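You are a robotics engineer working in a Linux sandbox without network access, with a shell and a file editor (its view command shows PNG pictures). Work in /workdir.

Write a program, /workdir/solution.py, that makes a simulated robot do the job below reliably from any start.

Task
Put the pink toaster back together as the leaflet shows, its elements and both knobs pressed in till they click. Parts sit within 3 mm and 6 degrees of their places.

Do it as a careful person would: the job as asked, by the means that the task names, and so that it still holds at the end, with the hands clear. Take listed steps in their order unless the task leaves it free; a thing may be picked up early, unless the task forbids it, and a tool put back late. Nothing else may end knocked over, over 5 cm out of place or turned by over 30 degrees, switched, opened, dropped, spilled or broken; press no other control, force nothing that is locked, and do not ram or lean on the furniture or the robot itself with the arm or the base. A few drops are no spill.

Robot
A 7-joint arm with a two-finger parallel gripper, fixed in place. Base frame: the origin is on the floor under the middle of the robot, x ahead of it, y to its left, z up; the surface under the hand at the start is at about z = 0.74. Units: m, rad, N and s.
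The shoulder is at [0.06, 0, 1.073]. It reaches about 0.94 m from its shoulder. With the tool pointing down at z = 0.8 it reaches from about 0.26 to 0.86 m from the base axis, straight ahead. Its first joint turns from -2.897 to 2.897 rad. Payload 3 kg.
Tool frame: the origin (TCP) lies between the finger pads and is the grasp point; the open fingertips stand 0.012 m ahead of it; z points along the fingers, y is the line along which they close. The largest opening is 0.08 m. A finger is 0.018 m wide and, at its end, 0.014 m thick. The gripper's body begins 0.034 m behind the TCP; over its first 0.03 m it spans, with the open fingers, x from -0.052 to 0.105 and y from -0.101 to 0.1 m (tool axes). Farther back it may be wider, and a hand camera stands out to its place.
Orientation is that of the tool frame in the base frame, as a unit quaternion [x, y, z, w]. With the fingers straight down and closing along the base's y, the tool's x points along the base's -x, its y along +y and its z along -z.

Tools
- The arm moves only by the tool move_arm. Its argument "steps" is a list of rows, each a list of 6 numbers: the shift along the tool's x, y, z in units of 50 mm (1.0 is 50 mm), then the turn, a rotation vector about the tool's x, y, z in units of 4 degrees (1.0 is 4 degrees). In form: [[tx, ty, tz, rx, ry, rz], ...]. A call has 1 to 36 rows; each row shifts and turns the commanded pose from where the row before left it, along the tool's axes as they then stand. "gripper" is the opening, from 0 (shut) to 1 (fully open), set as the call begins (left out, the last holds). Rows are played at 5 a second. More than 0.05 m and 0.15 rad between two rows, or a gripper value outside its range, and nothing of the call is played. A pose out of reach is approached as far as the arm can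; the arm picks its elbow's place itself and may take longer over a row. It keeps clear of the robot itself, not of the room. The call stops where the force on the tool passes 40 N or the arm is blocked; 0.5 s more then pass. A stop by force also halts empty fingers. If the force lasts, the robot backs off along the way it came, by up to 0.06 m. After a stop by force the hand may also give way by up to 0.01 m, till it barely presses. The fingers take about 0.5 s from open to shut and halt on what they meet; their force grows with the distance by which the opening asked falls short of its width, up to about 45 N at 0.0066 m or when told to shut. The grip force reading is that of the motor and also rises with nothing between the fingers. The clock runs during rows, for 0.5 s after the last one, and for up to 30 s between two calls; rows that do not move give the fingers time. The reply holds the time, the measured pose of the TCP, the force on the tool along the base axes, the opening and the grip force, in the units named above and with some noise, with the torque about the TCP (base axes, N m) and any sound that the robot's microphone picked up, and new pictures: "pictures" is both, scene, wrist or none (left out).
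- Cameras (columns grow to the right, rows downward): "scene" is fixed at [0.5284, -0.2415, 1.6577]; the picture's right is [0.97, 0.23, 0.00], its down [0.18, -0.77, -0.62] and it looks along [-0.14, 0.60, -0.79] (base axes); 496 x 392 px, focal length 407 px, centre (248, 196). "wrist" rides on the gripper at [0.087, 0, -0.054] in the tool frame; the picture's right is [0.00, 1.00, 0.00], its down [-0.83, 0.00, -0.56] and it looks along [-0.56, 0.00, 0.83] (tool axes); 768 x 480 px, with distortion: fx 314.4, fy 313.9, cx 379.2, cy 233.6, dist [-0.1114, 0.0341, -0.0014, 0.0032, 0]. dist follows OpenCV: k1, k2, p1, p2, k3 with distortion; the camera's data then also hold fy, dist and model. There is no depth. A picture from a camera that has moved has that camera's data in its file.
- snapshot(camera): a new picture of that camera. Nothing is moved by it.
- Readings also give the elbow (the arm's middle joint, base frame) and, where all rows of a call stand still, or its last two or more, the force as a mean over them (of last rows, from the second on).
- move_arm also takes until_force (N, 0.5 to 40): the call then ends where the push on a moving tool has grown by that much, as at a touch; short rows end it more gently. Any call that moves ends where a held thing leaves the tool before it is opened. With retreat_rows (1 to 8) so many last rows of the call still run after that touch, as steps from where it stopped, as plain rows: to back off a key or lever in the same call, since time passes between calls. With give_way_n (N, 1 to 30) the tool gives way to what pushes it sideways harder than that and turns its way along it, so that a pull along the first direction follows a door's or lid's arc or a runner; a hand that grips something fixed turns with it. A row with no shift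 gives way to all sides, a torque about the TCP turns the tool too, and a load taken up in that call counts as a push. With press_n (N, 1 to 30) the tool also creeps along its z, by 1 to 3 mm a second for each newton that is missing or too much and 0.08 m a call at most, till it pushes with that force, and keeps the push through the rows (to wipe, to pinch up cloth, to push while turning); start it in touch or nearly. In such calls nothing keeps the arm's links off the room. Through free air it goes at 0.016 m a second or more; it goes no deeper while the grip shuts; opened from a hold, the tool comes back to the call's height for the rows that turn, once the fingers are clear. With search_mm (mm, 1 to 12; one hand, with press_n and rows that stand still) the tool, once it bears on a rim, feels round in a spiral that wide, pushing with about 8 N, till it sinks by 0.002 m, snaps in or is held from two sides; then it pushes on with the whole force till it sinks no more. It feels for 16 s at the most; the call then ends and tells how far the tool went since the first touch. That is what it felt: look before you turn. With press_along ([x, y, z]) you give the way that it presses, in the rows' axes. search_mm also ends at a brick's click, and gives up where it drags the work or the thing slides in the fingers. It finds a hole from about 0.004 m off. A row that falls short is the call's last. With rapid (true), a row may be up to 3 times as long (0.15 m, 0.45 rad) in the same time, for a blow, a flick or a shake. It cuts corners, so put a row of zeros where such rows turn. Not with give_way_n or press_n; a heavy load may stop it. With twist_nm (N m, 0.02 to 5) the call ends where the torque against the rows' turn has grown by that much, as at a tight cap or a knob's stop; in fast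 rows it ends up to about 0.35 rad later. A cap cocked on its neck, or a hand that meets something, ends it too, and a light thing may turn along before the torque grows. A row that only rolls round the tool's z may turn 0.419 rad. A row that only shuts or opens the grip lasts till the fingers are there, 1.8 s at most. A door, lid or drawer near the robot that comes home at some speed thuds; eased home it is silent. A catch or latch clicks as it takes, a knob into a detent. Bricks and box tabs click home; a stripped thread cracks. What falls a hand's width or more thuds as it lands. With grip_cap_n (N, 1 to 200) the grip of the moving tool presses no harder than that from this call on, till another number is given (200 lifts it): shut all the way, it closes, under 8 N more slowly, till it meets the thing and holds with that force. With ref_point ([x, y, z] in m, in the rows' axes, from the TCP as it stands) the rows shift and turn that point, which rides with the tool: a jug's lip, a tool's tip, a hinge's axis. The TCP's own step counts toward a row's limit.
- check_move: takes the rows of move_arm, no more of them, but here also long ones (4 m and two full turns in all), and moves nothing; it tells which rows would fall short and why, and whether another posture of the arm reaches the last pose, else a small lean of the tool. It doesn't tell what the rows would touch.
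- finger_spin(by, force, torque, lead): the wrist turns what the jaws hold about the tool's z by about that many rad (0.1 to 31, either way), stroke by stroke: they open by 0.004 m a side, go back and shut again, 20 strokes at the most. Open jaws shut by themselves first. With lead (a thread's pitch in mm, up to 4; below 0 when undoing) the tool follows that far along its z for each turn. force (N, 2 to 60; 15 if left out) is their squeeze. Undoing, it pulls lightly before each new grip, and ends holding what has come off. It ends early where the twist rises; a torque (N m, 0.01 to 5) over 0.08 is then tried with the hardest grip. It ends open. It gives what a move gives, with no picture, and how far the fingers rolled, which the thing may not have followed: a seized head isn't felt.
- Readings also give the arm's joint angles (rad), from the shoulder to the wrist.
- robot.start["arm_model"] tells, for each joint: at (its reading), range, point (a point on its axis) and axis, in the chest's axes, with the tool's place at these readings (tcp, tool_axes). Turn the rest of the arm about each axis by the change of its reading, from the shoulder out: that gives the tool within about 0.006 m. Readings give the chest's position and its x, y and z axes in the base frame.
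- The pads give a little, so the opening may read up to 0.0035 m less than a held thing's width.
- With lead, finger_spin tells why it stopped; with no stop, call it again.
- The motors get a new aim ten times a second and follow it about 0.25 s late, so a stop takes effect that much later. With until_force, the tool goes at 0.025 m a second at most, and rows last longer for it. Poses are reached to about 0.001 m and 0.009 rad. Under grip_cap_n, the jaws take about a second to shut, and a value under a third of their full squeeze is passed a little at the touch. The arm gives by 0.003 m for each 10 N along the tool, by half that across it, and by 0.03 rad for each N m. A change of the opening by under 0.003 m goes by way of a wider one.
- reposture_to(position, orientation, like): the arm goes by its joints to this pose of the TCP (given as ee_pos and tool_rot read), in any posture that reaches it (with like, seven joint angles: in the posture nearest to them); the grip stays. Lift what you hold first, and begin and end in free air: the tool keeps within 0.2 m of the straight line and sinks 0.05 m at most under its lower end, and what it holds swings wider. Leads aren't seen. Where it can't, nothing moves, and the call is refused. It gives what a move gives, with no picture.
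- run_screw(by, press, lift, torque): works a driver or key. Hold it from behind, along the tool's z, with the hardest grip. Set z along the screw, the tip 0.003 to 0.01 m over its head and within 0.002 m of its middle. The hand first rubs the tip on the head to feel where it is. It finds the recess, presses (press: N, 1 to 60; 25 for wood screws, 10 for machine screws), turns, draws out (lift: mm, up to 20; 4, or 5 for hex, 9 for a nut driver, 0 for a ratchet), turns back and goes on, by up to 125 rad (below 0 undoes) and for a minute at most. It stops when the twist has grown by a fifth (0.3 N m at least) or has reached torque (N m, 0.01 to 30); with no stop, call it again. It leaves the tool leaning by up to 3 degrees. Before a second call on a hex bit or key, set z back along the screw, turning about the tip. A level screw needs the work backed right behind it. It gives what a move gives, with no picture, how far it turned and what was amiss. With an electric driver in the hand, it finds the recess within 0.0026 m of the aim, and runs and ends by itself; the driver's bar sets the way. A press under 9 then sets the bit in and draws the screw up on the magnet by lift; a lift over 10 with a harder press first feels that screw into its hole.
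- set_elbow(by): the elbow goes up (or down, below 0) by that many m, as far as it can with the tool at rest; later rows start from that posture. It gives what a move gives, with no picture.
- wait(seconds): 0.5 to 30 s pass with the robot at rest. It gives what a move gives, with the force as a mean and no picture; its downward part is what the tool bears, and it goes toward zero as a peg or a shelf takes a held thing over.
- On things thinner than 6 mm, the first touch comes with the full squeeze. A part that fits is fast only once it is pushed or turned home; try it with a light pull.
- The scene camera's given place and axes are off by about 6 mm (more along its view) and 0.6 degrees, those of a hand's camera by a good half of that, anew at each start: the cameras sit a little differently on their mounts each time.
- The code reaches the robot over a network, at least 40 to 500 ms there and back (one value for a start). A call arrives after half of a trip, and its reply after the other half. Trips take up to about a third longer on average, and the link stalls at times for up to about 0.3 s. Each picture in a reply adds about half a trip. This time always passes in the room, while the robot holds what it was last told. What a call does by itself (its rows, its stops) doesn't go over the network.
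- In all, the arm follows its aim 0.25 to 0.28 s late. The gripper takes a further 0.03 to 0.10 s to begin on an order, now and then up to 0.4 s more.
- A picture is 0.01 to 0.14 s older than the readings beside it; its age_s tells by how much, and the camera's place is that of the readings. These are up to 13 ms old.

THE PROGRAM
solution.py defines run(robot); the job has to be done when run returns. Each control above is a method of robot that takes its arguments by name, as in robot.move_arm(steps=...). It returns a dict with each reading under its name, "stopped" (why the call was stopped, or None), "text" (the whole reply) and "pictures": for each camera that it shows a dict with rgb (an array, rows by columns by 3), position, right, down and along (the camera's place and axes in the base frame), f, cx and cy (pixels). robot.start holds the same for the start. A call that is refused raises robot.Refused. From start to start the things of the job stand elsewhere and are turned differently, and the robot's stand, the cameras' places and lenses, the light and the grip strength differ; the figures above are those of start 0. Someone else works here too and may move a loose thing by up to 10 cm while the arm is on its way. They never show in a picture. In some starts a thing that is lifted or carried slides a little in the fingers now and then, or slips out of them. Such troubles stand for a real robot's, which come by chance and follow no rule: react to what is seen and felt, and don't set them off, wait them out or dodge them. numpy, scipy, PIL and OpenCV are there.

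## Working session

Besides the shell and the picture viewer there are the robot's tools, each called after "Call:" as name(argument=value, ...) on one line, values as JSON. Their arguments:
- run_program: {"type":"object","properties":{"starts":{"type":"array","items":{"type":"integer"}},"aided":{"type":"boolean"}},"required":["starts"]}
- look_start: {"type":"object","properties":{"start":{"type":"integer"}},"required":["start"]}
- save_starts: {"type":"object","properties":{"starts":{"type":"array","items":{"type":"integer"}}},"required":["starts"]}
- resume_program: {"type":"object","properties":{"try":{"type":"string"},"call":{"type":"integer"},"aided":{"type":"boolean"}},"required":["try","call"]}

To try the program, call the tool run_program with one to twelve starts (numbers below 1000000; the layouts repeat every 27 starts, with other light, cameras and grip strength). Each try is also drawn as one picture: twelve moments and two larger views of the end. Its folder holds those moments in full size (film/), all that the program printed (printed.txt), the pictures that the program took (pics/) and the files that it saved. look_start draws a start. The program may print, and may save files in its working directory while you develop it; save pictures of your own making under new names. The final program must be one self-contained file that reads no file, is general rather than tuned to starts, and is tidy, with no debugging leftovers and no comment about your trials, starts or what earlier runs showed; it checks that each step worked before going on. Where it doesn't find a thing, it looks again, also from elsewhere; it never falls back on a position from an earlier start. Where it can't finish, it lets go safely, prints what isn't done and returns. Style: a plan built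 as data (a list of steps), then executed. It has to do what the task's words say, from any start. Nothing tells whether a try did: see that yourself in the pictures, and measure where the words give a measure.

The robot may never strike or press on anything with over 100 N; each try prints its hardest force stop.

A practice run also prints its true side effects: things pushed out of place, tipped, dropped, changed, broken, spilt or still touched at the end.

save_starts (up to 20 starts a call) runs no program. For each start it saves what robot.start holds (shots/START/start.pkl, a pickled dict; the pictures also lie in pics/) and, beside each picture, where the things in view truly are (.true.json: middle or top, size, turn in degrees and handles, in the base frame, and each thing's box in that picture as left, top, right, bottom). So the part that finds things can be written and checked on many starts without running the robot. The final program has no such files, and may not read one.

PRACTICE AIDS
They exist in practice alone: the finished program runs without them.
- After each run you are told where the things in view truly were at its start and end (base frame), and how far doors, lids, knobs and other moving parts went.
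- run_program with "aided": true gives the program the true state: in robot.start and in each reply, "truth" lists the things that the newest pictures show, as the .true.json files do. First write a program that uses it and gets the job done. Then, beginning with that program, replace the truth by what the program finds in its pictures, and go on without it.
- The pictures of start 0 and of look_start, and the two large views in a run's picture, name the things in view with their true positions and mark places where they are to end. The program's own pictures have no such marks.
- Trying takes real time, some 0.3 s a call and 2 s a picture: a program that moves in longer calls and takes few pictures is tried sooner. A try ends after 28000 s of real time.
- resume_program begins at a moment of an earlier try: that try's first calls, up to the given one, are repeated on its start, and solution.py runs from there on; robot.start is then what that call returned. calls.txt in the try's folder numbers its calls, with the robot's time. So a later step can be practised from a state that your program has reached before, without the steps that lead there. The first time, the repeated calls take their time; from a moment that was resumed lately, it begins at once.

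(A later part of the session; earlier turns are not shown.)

```bash
cd /workdir && sed -n '/STEP front guard/,/STEP middle/p' runs/028_start548/log.txt | grep -v -E 'travel<view|PIC .* (cover|inspect)|settle|set_elbow|^FIT' | cut -c1-170 | head -48
```

```text
== STEP front guard cpu 104 wall 543
INSPECT True guard [506 -38 2] y76 t91 true+[0.1 0.4 -0.9] y-104 t90
PLAN guard seat 1 None
PLAN guard park 60 None
PLAN guard park 60 None
PLAN guard park 60 g53 [501 -62 18] h256 l-0 -> [-65 -155 29] h180 l0
192 t344 travel<take [500.5 -61.4 62.4] h256 l-0 e[-0.3 0.8 -0.3] F[0 1 0] w79.9 q[-0.3 0.4 -0.1 2.4 0.1 0.4 -3.4] b24
193 PIC 40 verify
SHOWS True 0.66 guard [506 -38 2] y76 t91 true+[0.1 0.4 -0.9] y-104 t90 d [0.3 0.4 -1.3]
194 t346 take<park [500.5 -61.3 62.5] h256 l-0 F[0 0 0] w79.9
197 t351 creep<take [501.3 -63.6 17.7] h256 l-0 e[0.5 -0.9 -0. ] F[1 0 0] w79.9
198 t352 grip<take [501.6 -63.3 17.8] h256 l-0 F[0 0 0] w74.8
199 t354 take<park [501.5 -63.1 37.9] h256 l-0 e[0.4 -0. 0.1] F[0 0 0] w74.8
200 t361 travel<lower [-67.3 -156.7 52.5] h180 l-0 e[-1.5 -1.7 -1.7] F[0 0 -1] w74.8 q[0.4 0.4 0.3 2.4 -0.3 0.4 -0.6] b23
201 PIC 41 check_hold HELD guard [-41 -157 37] y0 t90 true+[1. 0.2 0.6] y-180 t89
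202 t364 creep<lower [-67.1 -155.6 48.5] h180 l-0 e[-0.8 -0.1 13.8] F[1 -1 1] w74.8 stopped in row 4: TOUCH
203 t365 creep<lower [-66.9 -155.7 47.7] h180 l-0 e[-0.6 -0.2 13. ] F[0 -1 1] w74.8 stopped in row 3: TOUCH
204 t367 creep<lower [-65.5 -155.6 47.7] h180 l-0 e[1.4 0.1 10. ] F[0 0 1] w74.8 stopped in row 4: TOUCH
205 t368 creep<lower [-66.2 -155.6 47.7] h180 l-0 e[0.7 0.1 10. ] F[0 0 1] w74.8 stopped in row 4: TOUCH
206 t375 travel<lower [501.7 -64. 38.8] h256 l0 e[1.1 -0.9 -4. ] F[0 0 -1] w74.8 q[-0.5 0.4 0. 2.4 -0. 0.4 -3.3] b21
207 PIC 42 check_hold HELD guard [508 -39 23] y76 t91 true+[1.4 -0.5 -0.3] y-104 t90
208 t378 creep<lower [502.5 -65. 21.3] h256 l0 e[1.6 -1.7 -1.3] F[0 0 -1] w74.8
209 t380 creep<lower [501.3 -64.2 17.5] h256 l-0 e[-0.1 -0.4 5.3] F[0 0 1] w74.8 stopped in row 7: TOUCH
210 t382 creep<lower [501.5 -63.8 17.8] h256 l-0 e[0.1 0. 5.6] F[0 -1 1] w74.8 stopped in row 4: TOUCH
211 t383 let_go<put_back [501.9 -64.5 18. ] h256 l0 e[0.4 -0.7 0.2] F[0 0 1] w74.8
212 t384 grip<let_go [501.7 -64.3 17. ] h256 l1 F[0 0 0] w80.2
213 t386 let_go<put_back [501.2 -64.7 56.3] h256 l1 e[-0.4 -0.6 -1.3] F[0 0 -1] w80.2
INSPECT True knob [76 -174 10] y0 t0 true+[-0.2 -0. 0.3] y-121 t0
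INSPECT False dial [-153 -169 9] y0 t0 true+[74.5 37.9 -0.2] y17 t0
SURVEY shell [-311 6 65] | element [277 -12 49] | element [191 -12 49] | element [234 -12 49] | guard [16 21 68] | guard [508 -39 2] | carriage [64 0 80] | tray [-333 -13
!! front guard: the place for the guard is not free
241 t436 recover<complete [71.5 -213.2 243. ] h210 l-24 e[0.4 0. -0.8] F[0 0 -1] w80.2
INSPECT True guard [508 -38 2] y76 t90 true+[0.5 -0.2 -1. ] y-104 t90
PLAN guard seat 1 None
PLAN guard park 60 None
PLAN guard park 60 None
PLAN guard park 13 g53 [502 -63 18] h256 l-0 -> [420 -140 29] h90 l0
253 t468 travel<take [502.1 -63.2 64.7] h256 l-0 e[-0.2 -0.5 1.8] F[0 0 -1] w80.2 q[-0.3 0.4 -0.2 2.4 0.2 0.4 -3.5] b24
254 PIC 53 verify
SHOWS True 0.66 guard [508 -38 2] y76 t90 true+[0.5 -0.2 -1. ] y-104 t90 d [0.3 0. -0.9]
255 t470 take<park [502.1 -63.2 64.8] h256 l-0 F[0 0 0] w80.2
257 t473 creep<take [502.3 -61.4 18.4] h256 l-0 e[0.1 1.3 0.5] F[1 2 0] w80.2
258 t475 grip<take [502.4 -61.5 18.4] h256 l-0 F[0 0 0] w75.0
259 t476 take<park [501.1 -62.5 38.6] h256 l-0 e[-1.1 -0.2 0.5] F[0 0 0] w75.0
260 t484 travel<lower [421.1 -140.5 55.5] h90 l-0 e[1.1 0.7 0.9] F[0 0 -1] w75.0 q[0.1 0.2 -0.4 2.7 0.3 0.3 -0.6] b15
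261 PIC 54 check_hold HELD guard [421 -164 39] y-90 t90 true+[0.2 0.4 0.2] y90 t90
262 t487 creep<lower [420. -140.9 36.1] h90 l-0 e[-0.3 0.1 0.2] F[0 0 0] w75.0
263 t489 creep<lower [420.9 -141.2 30.6] h90 l-0 e[0.7 -0.3 4.7] F[0 0 -1] w75.0 stopped in row 6: TOUCH
```

Call:
run_program(starts=[549,550,551,552,553,558], aided=true)

```text
start 549: the program ran to its end; ended at 780 s after 461 calls; force stops 0; side effects: none; picture: runs/029_start549/film.png
truly, at the start (base frame, m): copper spring middle [0.283, 0.478, 0.767], turned -43.0 degrees; copper spring middle [0.302, 0.455, 0.767], turned -150.0 degrees; bread carriage middle [0.5, 0.313, 0.773], turned -45.0 degrees; wire guard middle [0.619, 0.392, 0.79], turned 45.0 degrees; wire guard middle [0.682, 0.24, 0.778], turned -139.0 degrees; pink toaster shell middle [0.168, 0.868, 0.817], turned -45.0 degrees; crumb tray middle [0.055, 0.786, 0.762], turned 45.0 degrees; heating element middle [0.511, 0.5, 0.801], turned 45.0 degrees; heating element middle [0.541, 0.47, 0.801], turned 45.0 degrees; heating element middle [0.572, 0.44, 0.801], turned 45.0 degrees; red lever knob middle [0.206, 0.538, 0.762], turned 60.0 degrees; cream dial middle [0.196, 0.691, 0.761], turned -45.0 degrees; toaster parts board middle [0.344, 0.592, 0.754], turned -45.0 degrees; toaster base middle [0.38, 0.638, 0.81], turned -45.0 degrees
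truly, at the end (base frame, m): bread carriage middle [0.429, 0.599, 0.832], turned -45.0 degrees; wire guard middle [0.41, 0.648, 0.82], turned 135.0 degrees; pink toaster shell middle [0.401, 0.628, 0.847], turned -45.0 degrees; crumb tray middle [0.387, 0.612, 0.77], turned -45.0 degrees; heating element middle [0.393, 0.636, 0.832], turned 135.0 degrees; heating element middle [0.422, 0.665, 0.832], turned 135.0 degrees; red lever knob middle [0.494, 0.534, 0.847], turned -15.0 degrees; cream dial middle [0.291, 0.706, 0.791], turned -90.0 degrees; toaster base middle [0.38, 0.638, 0.81], turned -45.0 degrees; toaster parts board middle [0.345, 0.592, 0.754], turned -45.0 degrees
truly, parts that move: pink mailer front wall turns from 90 (shut) to 0 (open) degrees: -0.3 at the start, -0.3 to -0.3 on the way, -0.3 at the end; pink mailer left front ear turns from 90 (shut) to 0 (open) degrees: -0 at the start, -0 to -0 on the way, -0 at the end
The toaster is together.

start 550: the program ran to its end; ended at 735 s after 479 calls; force stops 0; side effects: none; picture: runs/029_start550/film.png
truly, at the start (base frame, m): copper spring middle [0.146, 0.569, 0.767], turned -47.0 degrees; copper spring middle [0.152, 0.511, 0.767], turned -61.0 degrees; bread carriage middle [0.465, 0.207, 0.773], turned -45.0 degrees; wire guard middle [0.675, 0.169, 0.778], turned -120.0 degrees; wire guard middle [0.633, 0.237, 0.79], turned 45.0 degrees; pink toaster shell middle [0.133, 0.762, 0.817], turned -45.0 degrees; crumb tray middle [0.02, 0.68, 0.762], turned 45.0 degrees; heating element middle [0.475, 0.394, 0.801], turned 45.0 degrees; heating element middle [0.506, 0.364, 0.801], turned 45.0 degrees; heating element middle [0.536, 0.333, 0.801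], turned 45.0 degrees; red lever knob middle [0.239, 0.362, 0.762], turned 147.0 degrees; cream dial middle [0.139, 0.459, 0.761], turned -161.0 degrees; toaster base middle [0.345, 0.532, 0.81], turned -45.0 degrees; toaster parts board middle [0.309, 0.486, 0.754], turned -45.0 degrees
truly, at the end (base frame, m): bread carriage middle [0.394, 0.493, 0.832], turned -45.0 degrees; wire guard middle [0.345, 0.512, 0.82], turned -45.0 degrees; wire guard middle [0.375, 0.542, 0.82], turned 135.0 degrees; pink toaster shell middle [0.366, 0.521, 0.847], turned -45.0 degrees; crumb tray middle [0.351, 0.506, 0.77], turned -45.0 degrees; heating element middle [0.357, 0.53, 0.832], turned 135.0 degrees; heating element middle [0.387, 0.559, 0.832], turned 135.0 degrees; red lever knob middle [0.459, 0.428, 0.847], turned 72.0 degrees; cream dial middle [0.255, 0.6, 0.791], turned -26.0 degrees; toaster base middle [0.345, 0.532, 0.81], turned -45.0 degrees; toaster parts board middle [0.309, 0.486, 0.754], turned -45.0 degrees
truly, parts that move: pink mailer front wall turns from 90 (shut) to 0 (open) degrees: -0.3 at the start, -0.3 to -0.3 on the way, -0.3 at the end; pink mailer left front ear turns from 90 (shut) to 0 (open) degrees: -0 at the start, -0 to -0 on the way, -0 at the end
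back spring: the spring is not where it was
The toaster is together.

start 551: the program ran to its end; ended at 812 s after 487 calls; force stops 0; side effects: none; picture: runs/029_start551/film.png
truly, at the start (base frame, m): copper spring middle [0.221, 0.406, 0.767], turned 96.0 degrees; copper spring middle [0.062, 0.571, 0.767], turned 47.0 degrees; bread carriage middle [0.429, 0.242, 0.773], turned -45.0 degrees; wire guard middle [0.629, 0.219, 0.778], turned 36.0 degrees; wire guard middle [0.598, 0.272, 0.79], turned 45.0 degrees; pink toaster shell middle [0.098, 0.798, 0.817], turned -45.0 degrees; crumb tray middle [-0.015, 0.716, 0.762], turned 45.0 degrees; heating element middle [0.44, 0.43, 0.801], turned 45.0 degrees; heating element middle [0.47, 0.399, 0.801], turned 45.0 degrees; heating element middle [0.501, 0.369, 0.801], turned 45.0 degrees; red lever knob middle [0.13, 0.498, 0.762], turned -71.0 degrees; cream dial middle [0.253, 0.363, 0.761], turned -42.0 degrees; toaster parts board middle [0.274, 0.521, 0.754], turned -45.0 degrees; toaster leaflet middle [0.669, 0.49, 0.873], turned -45.0 degrees; toaster base middle [0.309, 0.567, 0.81], turned -45.0 degrees
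truly, at the end (base frame, m): bread carriage middle [0.359, 0.528, 0.832], turned -45.0 degrees; wire guard middle [0.309, 0.547, 0.82], turned 135.0 degrees; wire guard middle [0.34, 0.577, 0.82], turned 135.0 degrees; pink toaster shell middle [0.331, 0.556, 0.847], turned -45.0 degrees; crumb tray middle [0.316, 0.541, 0.77], turned -45.0 degrees; heating element middle [0.322, 0.565, 0.832], turned 135.0 degrees; heating element middle [0.352, 0.594, 0.832], turned 135.0 degrees; heating element middle [0.292, 0.535, 0.832], turned 135.0 degrees; red lever knob middle [0.423, 0.463, 0.847], turned 125.0 degrees; cream dial middle [0.22, 0.635, 0.791], turned 108.0 degrees; toaster base middle [0.309, 0.567, 0.81], turned -45.0 degrees; toaster parts board middle [0.274, 0.521, 0.754], turned -45.0 degrees; toaster leaflet middle [0.669, 0.49, 0.873], turned -45.0 degrees
truly, parts that move: top dresser drawer slides from 0 (shut) to 475 (open) mm: 0 at the start, 0 to 0 on the way, 0 at the end; pink mailer front wall turns from 90 (shut) to 0 (open) degrees: -0.2 at the start, -0.2 to -0.2 on the way, -0.2 at the end; pink mailer left front ear turns from 90 (shut) to 0 (open) degrees: 0.2 at the start, 0.2 to 0.2 on the way, 0.2 at the end
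back spring: the spring is not where it was
The toaster is together.

start 552: the program ran to its end; ended at 1098 s after 631 calls; force stops 0; side effects: none; picture: runs/029_start552/film.png
truly, at the start (base frame, m): copper spring middle [0.159, 0.588, 0.767], turned 147.0 degrees; copper spring middle [0.191, 0.604, 0.767], turned -71.0 degrees; bread carriage middle [0.429, 0.172, 0.773], turned -45.0 degrees; wire guard middle [0.548, 0.251, 0.79], turned 45.0 degrees; wire guard middle [0.577, 0.058, 0.753], turned 35.0 degrees; pink toaster shell middle [0.098, 0.727, 0.817], turned -45.0 degrees; crumb tray middle [-0.015, 0.645, 0.762], turned 45.0 degrees; heating element middle [0.44, 0.359, 0.801], turned 45.0 degrees; heating element middle [0.47, 0.329, 0.801], turned 45.0 degrees; heating element middle [0.501, 0.298, 0.801], turned 45.0 degrees; red lever knob middle [0.168, 0.405, 0.762], turned -55.0 degrees; cream dial middle [0.091, 0.481, 0.761], turned -136.0 degrees; toaster base middle [0.309, 0.497, 0.81], turned -45.0 degrees; toaster parts board middle [0.274, 0.45, 0.754], turned -45.0 degrees
truly, at the end (base frame, m): copper spring middle [0.159, 0.588, 0.767], turned 147.0 degrees; copper spring middle [0.191, 0.604, 0.767], turned -71.0 degrees; bread carriage middle [0.429, 0.172, 0.773], turned -45.0 degrees; wire guard middle [0.548, 0.251, 0.79], turned 45.0 degrees; wire guard middle [0.577, 0.058, 0.753], turned 35.0 degrees; pink toaster shell middle [0.098, 0.727, 0.817], turned -45.0 degrees; crumb tray middle [-0.015, 0.645, 0.762], turned 45.0 degrees; heating element middle [0.438, 0.361, 0.801], turned 45.0 degrees; heating element middle [0.468, 0.331, 0.801], turned 45.0 degrees; heating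 element middle [0.499, 0.3, 0.801], turned 45.0 degrees; red lever knob middle [0.302, 0.266, 0.762], turned -116.0 degrees; cream dial middle [0.185, 0.491, 0.761], turned -125.0 degrees; toaster parts board middle [0.274, 0.45, 0.754], turned -45.0 degrees; toaster base middle [0.309, 0.497, 0.81], turned -45.0 degrees; toaster leaflet middle [0.672, 0.41, 0.873], turned -45.0 degrees
back spring: the dial is not where it was
Not done: back spring, front spring, carriage, back guard, front guard, middle element, back element, front element, shell, crumb tray, lever knob, dial

start 553: the program ran to its end; ended at 962 s after 579 calls; force stops 0; side effects: none; picture: runs/029_start553/film.png
truly, at the start (base frame, m): copper spring middle [0.424, 0.155, 0.767], turned -33.0 degrees; copper spring middle [0.47, 0.398, 0.767], turned -113.0 degrees; bread carriage middle [0.475, -0.082, 0.773], turned -90.0 degrees; wire guard middle [0.635, -0.277, 0.753], turned 169.0 degrees; wire guard middle [0.615, -0.18, 0.79], turned 0.0 degrees; pink toaster shell middle [0.633, 0.545, 0.817], turned -90.0 degrees; crumb tray middle [0.495, 0.567, 0.762], turned 0.0 degrees; heating element middle [0.615, 0.043, 0.801], turned 0.0 degrees; heating element middle [0.615, 0.0, 0.801], turned 0.0 degrees; heating element middle [0.615, -0.043, 0.801], turned 0.0 degrees; red lever knob middle [0.429, 0.315, 0.762], turned 13.0 degrees; cream dial middle [0.426, 0.252, 0.761], turned 79.0 degrees
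truly, at the end (base frame, m): bread carriage middle [0.627, 0.17, 0.832], turned -90.0 degrees; wire guard middle [0.606, 0.218, 0.82], turned 90.0 degrees; wire guard middle [0.648, 0.218, 0.82], turned 90.0 degrees; pink toaster shell middle [0.628, 0.21, 0.847], turned -90.0 degrees; crumb tray middle [0.606, 0.21, 0.77], turned -90.0 degrees; heating element middle [0.627, 0.222, 0.832], turned 90.0 degrees; heating element middle [0.669, 0.222, 0.832], turned 90.0 degrees; red lever knob middle [0.627, 0.079, 0.847], turned -48.0 degrees; cream dial middle [0.605, 0.344, 0.791], turned 94.0 degrees; toaster base middle [0.62, 0.232, 0.81], turned -90.0 degrees; toaster parts board middle [0.562, 0.225, 0.754], turned -90.0 degrees
truly, parts that move: top dresser drawer slides from 0 (shut) to 475 (open) mm: 0 at the start, 0 to 0 on the way, 0 at the end; pink mailer front wall turns from 90 (shut) to 0 (open) degrees: 0.1 at the start, 0.1 to 0.1 on the way, 0.1 at the end; pink mailer left front ear turns from 90 (shut) to 0 (open) degrees: -0 at the start, -0 to -0 on the way, -0 at the end
The toaster is together.

start 558: the program ran to its end; ended at 822 s after 548 calls; force stops 0; side effects: none; picture: runs/029_start558/film.png
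truly, at the start (base frame, m): copper spring middle [0.192, 0.682, 0.767], turned -132.0 degrees; copper spring middle [0.198, 0.444, 0.767], turned 147.0 degrees; bread carriage middle [0.429, 0.242, 0.773], turned -45.0 degrees; wire guard middle [0.548, 0.322, 0.79], turned 45.0 degrees; wire guard middle [0.64, 0.168, 0.753], turned -104.0 degrees; pink toaster shell middle [0.098, 0.798, 0.817], turned -45.0 degrees; crumb tray middle [-0.015, 0.716, 0.762], turned 45.0 degrees; heating element middle [0.44, 0.43, 0.801], turned 45.0 degrees; heating element middle [0.47, 0.399, 0.801], turned 45.0 degrees; heating element middle [0.501, 0.369, 0.801], turned 45.0 degrees; red lever knob middle [0.068, 0.527, 0.762], turned 43.0 degrees; cream dial middle [0.125, 0.62, 0.761], turned -45.0 degrees; toaster parts board middle [0.274, 0.521, 0.754], turned -45.0 degrees; toaster base middle [0.309, 0.567, 0.81], turned -45.0 degrees; toaster leaflet middle [0.672, 0.48, 0.873], turned -45.0 degrees
truly, at the end (base frame, m): bread carriage middle [0.359, 0.528, 0.832], turned -45.0 degrees; wire guard middle [0.339, 0.577, 0.82], turned 135.0 degrees; wire guard middle [0.309, 0.547, 0.82], turned 135.0 degrees; pink toaster shell middle [0.331, 0.556, 0.847], turned -45.0 degrees; crumb tray middle [0.316, 0.541, 0.77], turned -45.0 degrees; heating element middle [0.351, 0.595, 0.832], turned 135.0 degrees; heating element middle [0.292, 0.535, 0.832], turned 135.0 degrees; red lever knob middle [0.423, 0.464, 0.847], turned -17.0 degrees; cream dial middle [0.22, 0.636, 0.791], turned -107.0 degrees; toaster base middle [0.309, 0.567, 0.81], turned -45.0 degrees; toaster parts board middle [0.274, 0.521, 0.754], turned -45.0 degrees; toaster leaflet middle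 [0.672, 0.48, 0.873], turned -45.0 degrees
truly, parts that move: pink mailer left front ear turns from 90 (shut) to 0 (open) degrees: -0.3 at the start, -0.3 to -0.3 on the way, -0.3 at the end; pink mailer right front ear turns from 90 (shut) to 0 (open) degrees: -0.4 at the start, -0.4 to -0.4 on the way, -0.4 at the end; pink mailer front wall turns from 90 (shut) to 0 (open) degrees: -0.9 at the start, -0.9 to -0.9 on the way, -0.9 at the end; top dresser drawer slides from 0 (shut) to 475 (open) mm: 0 at the start, 0 to 0 on the way, 0 at the end; second dresser drawer slides from 0 (shut) to 475 (open) mm: 0 at the start, 0 to 0 on the way, 0 at the end
crumb tray: the fingers met something beside the tray
The toaster is together.
```

```bash
cd /workdir && ls runs | tail -12 && wc -l p/*.py && grep -E "PLAN|INSPECT" runs/029_start552/log.txt | cut -c1-220 | head -60
```

```text
028_start544
028_start547
028_start548
028_start556
028_start557
029_start549
029_start550
029_start551
029_start552
029_start553
029_start558
x023
    78 p/a_geo.py
   261 p/b_shapes.py
   316 p/c_eyes.py
   177 p/d_arm.py
   190 p/e_parts.py
   147 p/f_bench.py
   170 p/g_guide.py
   179 p/h_scout.py
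   148 p/i_planner.py
   293 p/j_fitter.py
    32 p/k_run.py
  1991 total
PLAN spring seat 1 None
PLAN spring seat 1 None
INSPECT True spring [-158 -15 15] y0 t0 true+[-0.1 0.3 0.5] y-26 t0
PLAN spring seat 1 None
PLAN spring park 5 None
PLAN spring park 4 None
PLAN spring seat 1 ['spring'] g1 [-156 -15 28] h180 l15 -> [103 22 92] h210 l15
INSPECT True spring [-170 -48 15] y0 t0 true+[0.5 0.1 0.4] y-168 t0
PLAN spring park 5 None
PLAN spring park 4 None
PLAN spring park 5 ['knob', 'dial', 'spring'] g1 [-168 -49 28] h165 l15 -> [-139 -144 28] h225 l15
INSPECT True dial [-142 -173 10] y0 t0 true+[0.4 0.6 -0.1] y-91 t0
PLAN dial park 5 g3 [-142 -173 20] h180 l-25 -> [-100 -175 19] h180 l-25
PLAN spring seat 1 None
PLAN spring seat 1 None
INSPECT True spring [-158 -15 15] y0 t0 true+[0.4 0.5 0.7] y-26 t0
PLAN spring seat 1 None
PLAN spring park 5 None
PLAN spring park 4 None
PLAN spring seat 1 ['spring'] g1 [-157 -15 28] h180 l15 -> [103 22 92] h210 l15
INSPECT True spring [-169 -49 15] y0 t0 true+[-0. 0.4 0.3] y-168 t0
PLAN spring park 5 None
PLAN spring park 4 None
PLAN spring park 5 ['knob', 'dial', 'spring'] g1 [-168 -49 28] h165 l15 -> [-139 -144 28] h225 l15
INSPECT True dial [-101 -175 9] y-180 t0 true+[1.2 0.4 -0. ] y-91 t0
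PLAN dial park 4 g3 [-101 -175 19] h180 l-25 -> [160 -175 19] h90 l-25
INSPECT False dial [-101 -175 9] y-180 t0 true+[18.3 76.7 -0. ] y-80 t0
PLAN spring seat 1 None
PLAN spring seat 1 None
INSPECT True spring [-158 -15 15] y0 t0 true+[0.4 0.6 0.9] y-26 t0
PLAN spring seat 1 None
PLAN spring park 5 None
PLAN spring park 8 None
PLAN spring seat 1 ['spring'] g1 [-157 -15 28] h180 l15 -> [103 22 92] h210 l15
INSPECT True spring [-169 -49 15] y0 t0 true+[0.1 0.3 0.3] y-168 t0
PLAN spring park 5 None
PLAN spring park 8 None
PLAN spring park 5 ['knob', 'spring', 'dial'] g1 [-168 -49 28] h165 l15 -> [-139 -144 28] h225 l15
INSPECT True knob [-34 -172 10] y1 t0 true+[0.7 0.6 0.1] y-10 t0
PLAN knob park 5 g3 [-34 -172 19] h166 l-25 -> [-100 -175 19] h180 l-25
PLAN spring seat 1 None
PLAN spring seat 1 None
INSPECT True spring [-158 -15 14] y0 t0 true+[0.5 0.4 1.1] y-26 t0
PLAN spring seat 1 None
PLAN spring park 5 None
PLAN spring park 7 None
PLAN spring seat 1 ['spring'] g1 [-157 -15 27] h180 l15 -> [103 22 92] h210 l15
INSPECT True spring [-169 -49 15] y0 t0 true+[-0. 0.5 0.3] y-168 t0
PLAN spring park 5 None
PLAN spring park 7 None
PLAN spring park 5 ['knob', 'spring', 'dial'] g1 [-168 -49 28] h165 l15 -> [-139 -144 28] h225 l15
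INSPECT True knob [-100 -176 10] y180 t0 true+[0.3 0.3 0.1] y4 t0
PLAN knob park 4 g3 [-100 -176 19] h180 l-25 -> [160 -175 19] h90 l-25
PLAN spring seat 1 None
PLAN spring seat 1 None
INSPECT True spring [-158 -15 14] y0 t0 true+[0.2 0.5 1. ] y-26 t0
PLAN spring seat 1 None
PLAN spring park 5 None
PLAN spring park 13 None
PLAN spring seat 1 ['spring'] g1 [-157 -15 27] h180 l15 -> [103 22 92] h210 l15
```

```bash
cd /workdir && cat p/j_fitter.py
```

```text
# ------------------------------------------------------------ fitting parts

DOWN = (0, 0, -1)


@dataclass(eq=False)
class Step:
    """A part and its seat. Distances are counted from the seat, back along the way in:
    the hand slows down at the first, the part meets its guide at the second and is let go at the third.
    A zone to clear is one in which the knob or the dial must not be left standing."""
    label: str
    kind: Kind
    seat: np.ndarray
    slow: float
    entry: float
    release: float = 0
    clicks: bool = False
    way: tuple = DOWN
    clear: Shape = None

    def back(self, distance):
        return shift(*-distance * np.array(self.way, float))

    def short(self, part):
        """How far a part still is from the seat, along the way in."""
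        return (apply(self.seat, self.kind.shape.middle) - part.middle) @ self.way

    def holds(self, part):
        """Whether a part that needs no click already sits in the seat."""
        near = norm(apply(self.seat, self.kind.shape.middle) - part.middle) < 5
        return near and abs(self.short(part)) < 2.5 and not self.clicks


class Fitter:
    """Carries out the steps, and puts right what goes wrong on the way."""

    def __init__(self, robot):
        self.arm, self.bench = Arm(robot), Bench()
        self.guide = Guide(self.arm, self.bench)
        self.scout, self.planner = Scout(self.guide), Planner(self.guide)
        self.taken_from = None

    def take(self, transfer):
        """Grips the part and lifts it."""
        part, grasp, pick, guide = transfer.part, transfer.grasp, transfer.pick, self.guide
        name = part.kind.shape.name
        guide.unwind()
        guide.travel(shift(z=HOVER) @ pick, opening=grasp.opening)
        self.scout.verify(part)
        guide.go(opening=grasp.opening, rest=2)
        guide.settle(shift(z=24) @ pick)
        if guide.creep((0, 0, -24)) > 2.5:
            raise Setback(f'the fingers met something beside the {name}')
        if grasp.flat:
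            guide.creep((0, 0, -6), step=1)
            guide.go(self.arm.pose, rest=1)
        elif part.kind is ELEMENTS:
            pick = shift(*apply(part.pose, (0, 0, 6)) - apply(part.straight, (0, 0, 6))) @ pick
            guide.go(pick, step=4, rest=1)
        self.arm.grip(0, grip_cap_n=part.kind.squeeze)
        if not max(1, grasp.width - 3.5) < self.arm.opening < grasp.width + 2:
            self.arm.grip(grasp.opening)
            self.bench.note_miss(part)
            raise Setback(f'the fingers did not close on the {name}')
        self.taken_from, error = pick @ inv(grasp.pose), untwist(inv(self.arm.pose) @ pick)
        guide.held, guide.hold = part, twist(error * (1, 0, 1, 0, 1, 0)) @ inv(grasp.pose)
        guide.go(shift(z=20) @ self.arm.aim, step=5)

    def let_go(self, way_out):
        """Takes the load off the part, opens the fingers and backs away."""
        self.guide.held = None
        self.arm.move(self.arm.pose, rest=1)
        self.arm.grip(self.arm.opening + 9)
        self.guide.go(way_out @ self.arm.aim, step=8)

    def aim_for(self, pose):
        """The tool's pose that brings the part, as it is now held, to the given one."""
        return pose @ inv(self.guide.hold)

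    def lower(self, pose):
        """Brings the held part down toward a pose till it touches, and tells how far above the pose it then is."""
        self.guide.travel(shift(z=25) @ self.aim_for(pose))
        self.check_hold()
        self.guide.creep((0, 0, -19))
        self.guide.creep((0, 0, -10), step=1.5)
        return (self.guide.held.pose - pose)[2, 3]

    def put_back(self):
        if self.lower(self.taken_from) > 4 and self.guide.held.kind is ELEMENTS:
            self.feel_for_opening(DOWN)
        self.let_go(shift(z=40))

    def park(self, part, avoid=()):
        """Puts a part on a free place, if there is a way to."""
        transfer = self.planner.parking(part, avoid)
        if not transfer:
            return False
        self.take(transfer)
        if self.lower(transfer.goal) > 9:
            self.put_back()
            for other in self.bench.small():
                self.scout.inspect(other)
            self.scout.survey(around(transfer.goal[:3, 3], 150))
            raise Setback(f'the place for the {part.kind.shape.name} is not free')
        self.let_go(shift(*-40 * self.arm.pose[:3, 2]) if transfer.grasp.flat else shift(z=40))
        if not self.bench.shows(part, [self.arm.look()]):
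            self.scout.locate(part)
        return True

    def clear_away(self, part, avoid=()):
        """Parks a part outside the room to avoid, or else first a small one that takes up the place for it."""
        if self.park(self.scout.locate(part), avoid):
            return
        small = [other for other in self.bench.small() if other is not part]
        if transfer := self.planner.parking(part, avoid, small):
            place = (part.kind.shape.hull(), transfer.goal)
            if self.park(self.scout.locate(intruder(small, [place])), [*avoid, place]):
                return
        raise Setback(f'the {part.kind.shape.name} is in the way and cannot be moved')

    def advance(self, step, distance, pace, force=7):
        """Goes on till the part is so far from its seat or touches; tells how far it then is."""
        self.guide.creep((step.short(self.guide.held) - distance) * np.array(step.way, float), pace, force)
        return step.short(self.guide.held)

    def clicked(self):
        return self.arm.heard.rfind('snap') > self.arm.heard.rfind('pop')

    def check_hold(self):
        """Learns how the part has slid in the fingers, where the camera can tell."""
        guide, kind = self.guide, self.guide.held.kind
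        if kind.shows_held:
            hold, score = refine_hold(kind.shape, self.arm.look(), self.arm.pose, guide.hold)
            slides = apply(hold, kind.shape.skin(30)) - apply(guide.hold, kind.shape.skin(30))
            if score > kind.least and norm(slides, axis=1).max() > 2.5:
                guide.hold = hold

    def feel_for_opening(self, way):
        self.guide.go(rest=10, press_n=12, search_mm=3, press_along=list(way @ self.arm.pose[:3, :3]))

    def slide_in(self, step):
        """Slides the held part along its guide, and tells whether it came to where it is let go."""
        for _ in range(3):
            if self.advance(step, max(step.entry - 5, step.release - 2), 1.5) < step.entry - 3:
                break
            self.feel_for_opening(step.way)
        return self.advance(step, step.release - 2, 1.5 if step.entry < 20 else 4) < step.release + 2.5

    def press_in(self, step):
        """Presses the held part, harder each time, and tells whether it clicked."""
        for force in (7, 7, 14, 25):
            if not self.clicked():
                self.advance(step, -6, 1.5, force)
            if not self.clicked() and force < 20:
                self.feel_for_opening(step.way)
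        return self.clicked()

    def feed(self, step, seat):
        """Leads the held part into its seat by feel, and tells whether it got there."""
        guide, goal, foot = self.guide, self.aim_for(seat), self.guide.hold[:3, 3]
        self.arm.heard = ''
        guide.settle(step.back(step.slow) @ goal, foot)
        short = self.advance(step, step.entry + 5, 5)
        if short > step.entry + 16:
            return False
        if not self.clicked():
            guide.settle(step.back(short) @ goal, foot)
        return self.press_in(step) if step.clicks else self.slide_in(step)

    def insert(self, step, transfer):
        """Takes the part, brings it into its seat and lets go of it."""
        self.take(transfer)
        seat = step.back(-step.release) @ transfer.goal
        for _ in range(2):
            self.guide.travel(step.back(step.slow) @ self.aim_for(seat))
            self.check_hold()
            if self.feed(step, seat):
                self.let_go(step.back(40))
                transfer.part.pose = seat
                return
            self.guide.go(step.back(step.slow - step.short(transfer.part)) @ self.arm.pose, step=8)
        raise Setback(f'the {step.kind.shape.name} does not go in')

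    def push_home(self, step):
        """Pushes the tray the rest of its way with the shut fingertips, and tells whether it got there."""
        home = hand_at(apply(step.seat, (0, -32.2, 15)), 90, 21)
        start = step.back(step.release + 12) @ home
        self.guide.go(shift(z=40) @ step.back(20) @ start, start, step=10, rest=3, opening=0)
        left = self.guide.creep((0, step.release + 16, 0), step=3, force=10) - 4
        self.guide.go(step.back(40) @ self.arm.pose, step=10)
        return left < 2.5

    def is_seated(self, step, part):
        """Whether the part was heard to click, or is seen to sit in its seat."""
        if step.clicks:
            return self.clicked()
        if step.kind is TRAYS and not any(self.push_home(step) for _ in range(2)):
            return False
        if self.bench.shows(part, [self.arm.look()]):
            return True
        self.scout.follow_base(part)
        return self.scout.confirms(part)

    def choose(self, step, goals):
        """The part for a step, freshly measured: one that the hand can get at, if there is any."""
        if not self.bench.loose(step.kind):
            self.scout.seek(step.kind, WHOLE_TABLE)
        parts = sorted(self.bench.loose(step.kind), key=lambda part: norm(part.middle))
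        if not parts:
            raise Setback(f'no {step.kind.shape.name} is to be seen')
        free = (part for part in parts if len(parts) > 1 and self.planner.transfer(part, goals, seating=True))
        return self.scout.locate(next(free, parts[0]))

    def make_way(self, zone):
        """Tells whether the knob and the dial are outside a zone; if not, it moves one of them."""
        for part in self.bench.loose(KNOBS) + self.bench.loose(DIALS):
            if zone is LANE or zone.distance(part.middle[None])[0] < 0:
                if zone.distance(apply(self.scout.locate(part).pose, part.kind.shape.skin(8))).min() < 0:
                    self.clear_away(part)
                    return False
        return True

    def work_toward(self, step):
        """Makes one move toward the end of a step, and tells whether the step is done."""
        if step.clear and not self.make_way(step.clear):
            return False
        goals = [(step.back(step.release) @ step.seat, 0)]
        part = self.choose(step, goals)
        if step.holds(part):
            part.fitted = True
        elif transfer := self.planner.transfer(part, goals, seating=True):
            self.insert(step, transfer)
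            part.fitted = self.is_seated(step, part)
        elif not self.park(part):
            self.clear_away(*self.planner.blocker(part, goals))
        return part.fitted

    def find_again(self, part):
        """Looks for a part that has dropped, staying above where it may have come to rest."""
        self.bench.parts.remove(part)
        area, top = around(part.middle, 150), apply(part.pose, part.kind.shape.skin(30))[:, 2].max()
        self.guide.barred = [(Shape('unseen', [box(*area, 0, top - 30)]), UPRIGHT)]
        try:
            self.scout.seek(part.kind, area)
        finally:
            self.guide.barred = []

    def recover(self):
        """Frees the hand after a setback, looks for a part that it has lost, and checks what stands nearby."""
        part, where = self.guide.held, self.arm.pose[:3, 3]
        if part and self.arm.opening > 1:
            self.put_back()
            self.scout.follow_base()
        else:
            self.guide.held = None
            self.arm.move(shift(z=50) @ self.arm.pose, step=10)
            if part:
                self.find_again(part)
        self.scout.recheck(where)

    def complete(self, step):
        """Works at a step till it is done or keeps going wrong in the same way."""
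        troubles, troubled = [], False
        for _ in range(14):
            try:
                if troubled:
                    self.recover()
                troubled = False
                if self.work_toward(step):
                    return True
            except (Setback, self.arm.robot.Refused) as setback:
                print(f'{step.label}: {setback}')
                troubles, troubled = troubles + [str(setback)], True
                if troubles.count(troubles[-1]) > 3:
                    break
        return False

    def review(self, plan):
        """Looks over the finished toaster, and tells of which steps the outer parts are not seen in their seats."""
        outer = {part.kind: part for part in self.bench.parts if part.kind in (SHELLS, TRAYS, KNOBS, DIALS)}
        buttons = [outer[KNOBS], outer[DIALS]]
        points = np.vstack([apply(part.pose, part.kind.shape.skin(8)) for part in buttons])
        views = self.guide.view(points, 330, but=buttons, floor=220)
        return [step for step in plan if step.kind in outer and not self.scout.confirms(outer[step.kind], views)]

    def withdraw(self):
        """Lets go of anything that is still held, as low as it can, and takes the hand up out of the way."""
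        if self.guide.held:
            self.arm.move(shift(z=-self.guide.held.middle[2]) @ self.arm.aim, step=4, until_force=7)
            self.arm.grip(self.arm.opening + 9)
        self.arm.move(shift(z=max(0, 260 - self.arm.aim[2, 3])) @ self.arm.aim, step=15, rest=2)
```

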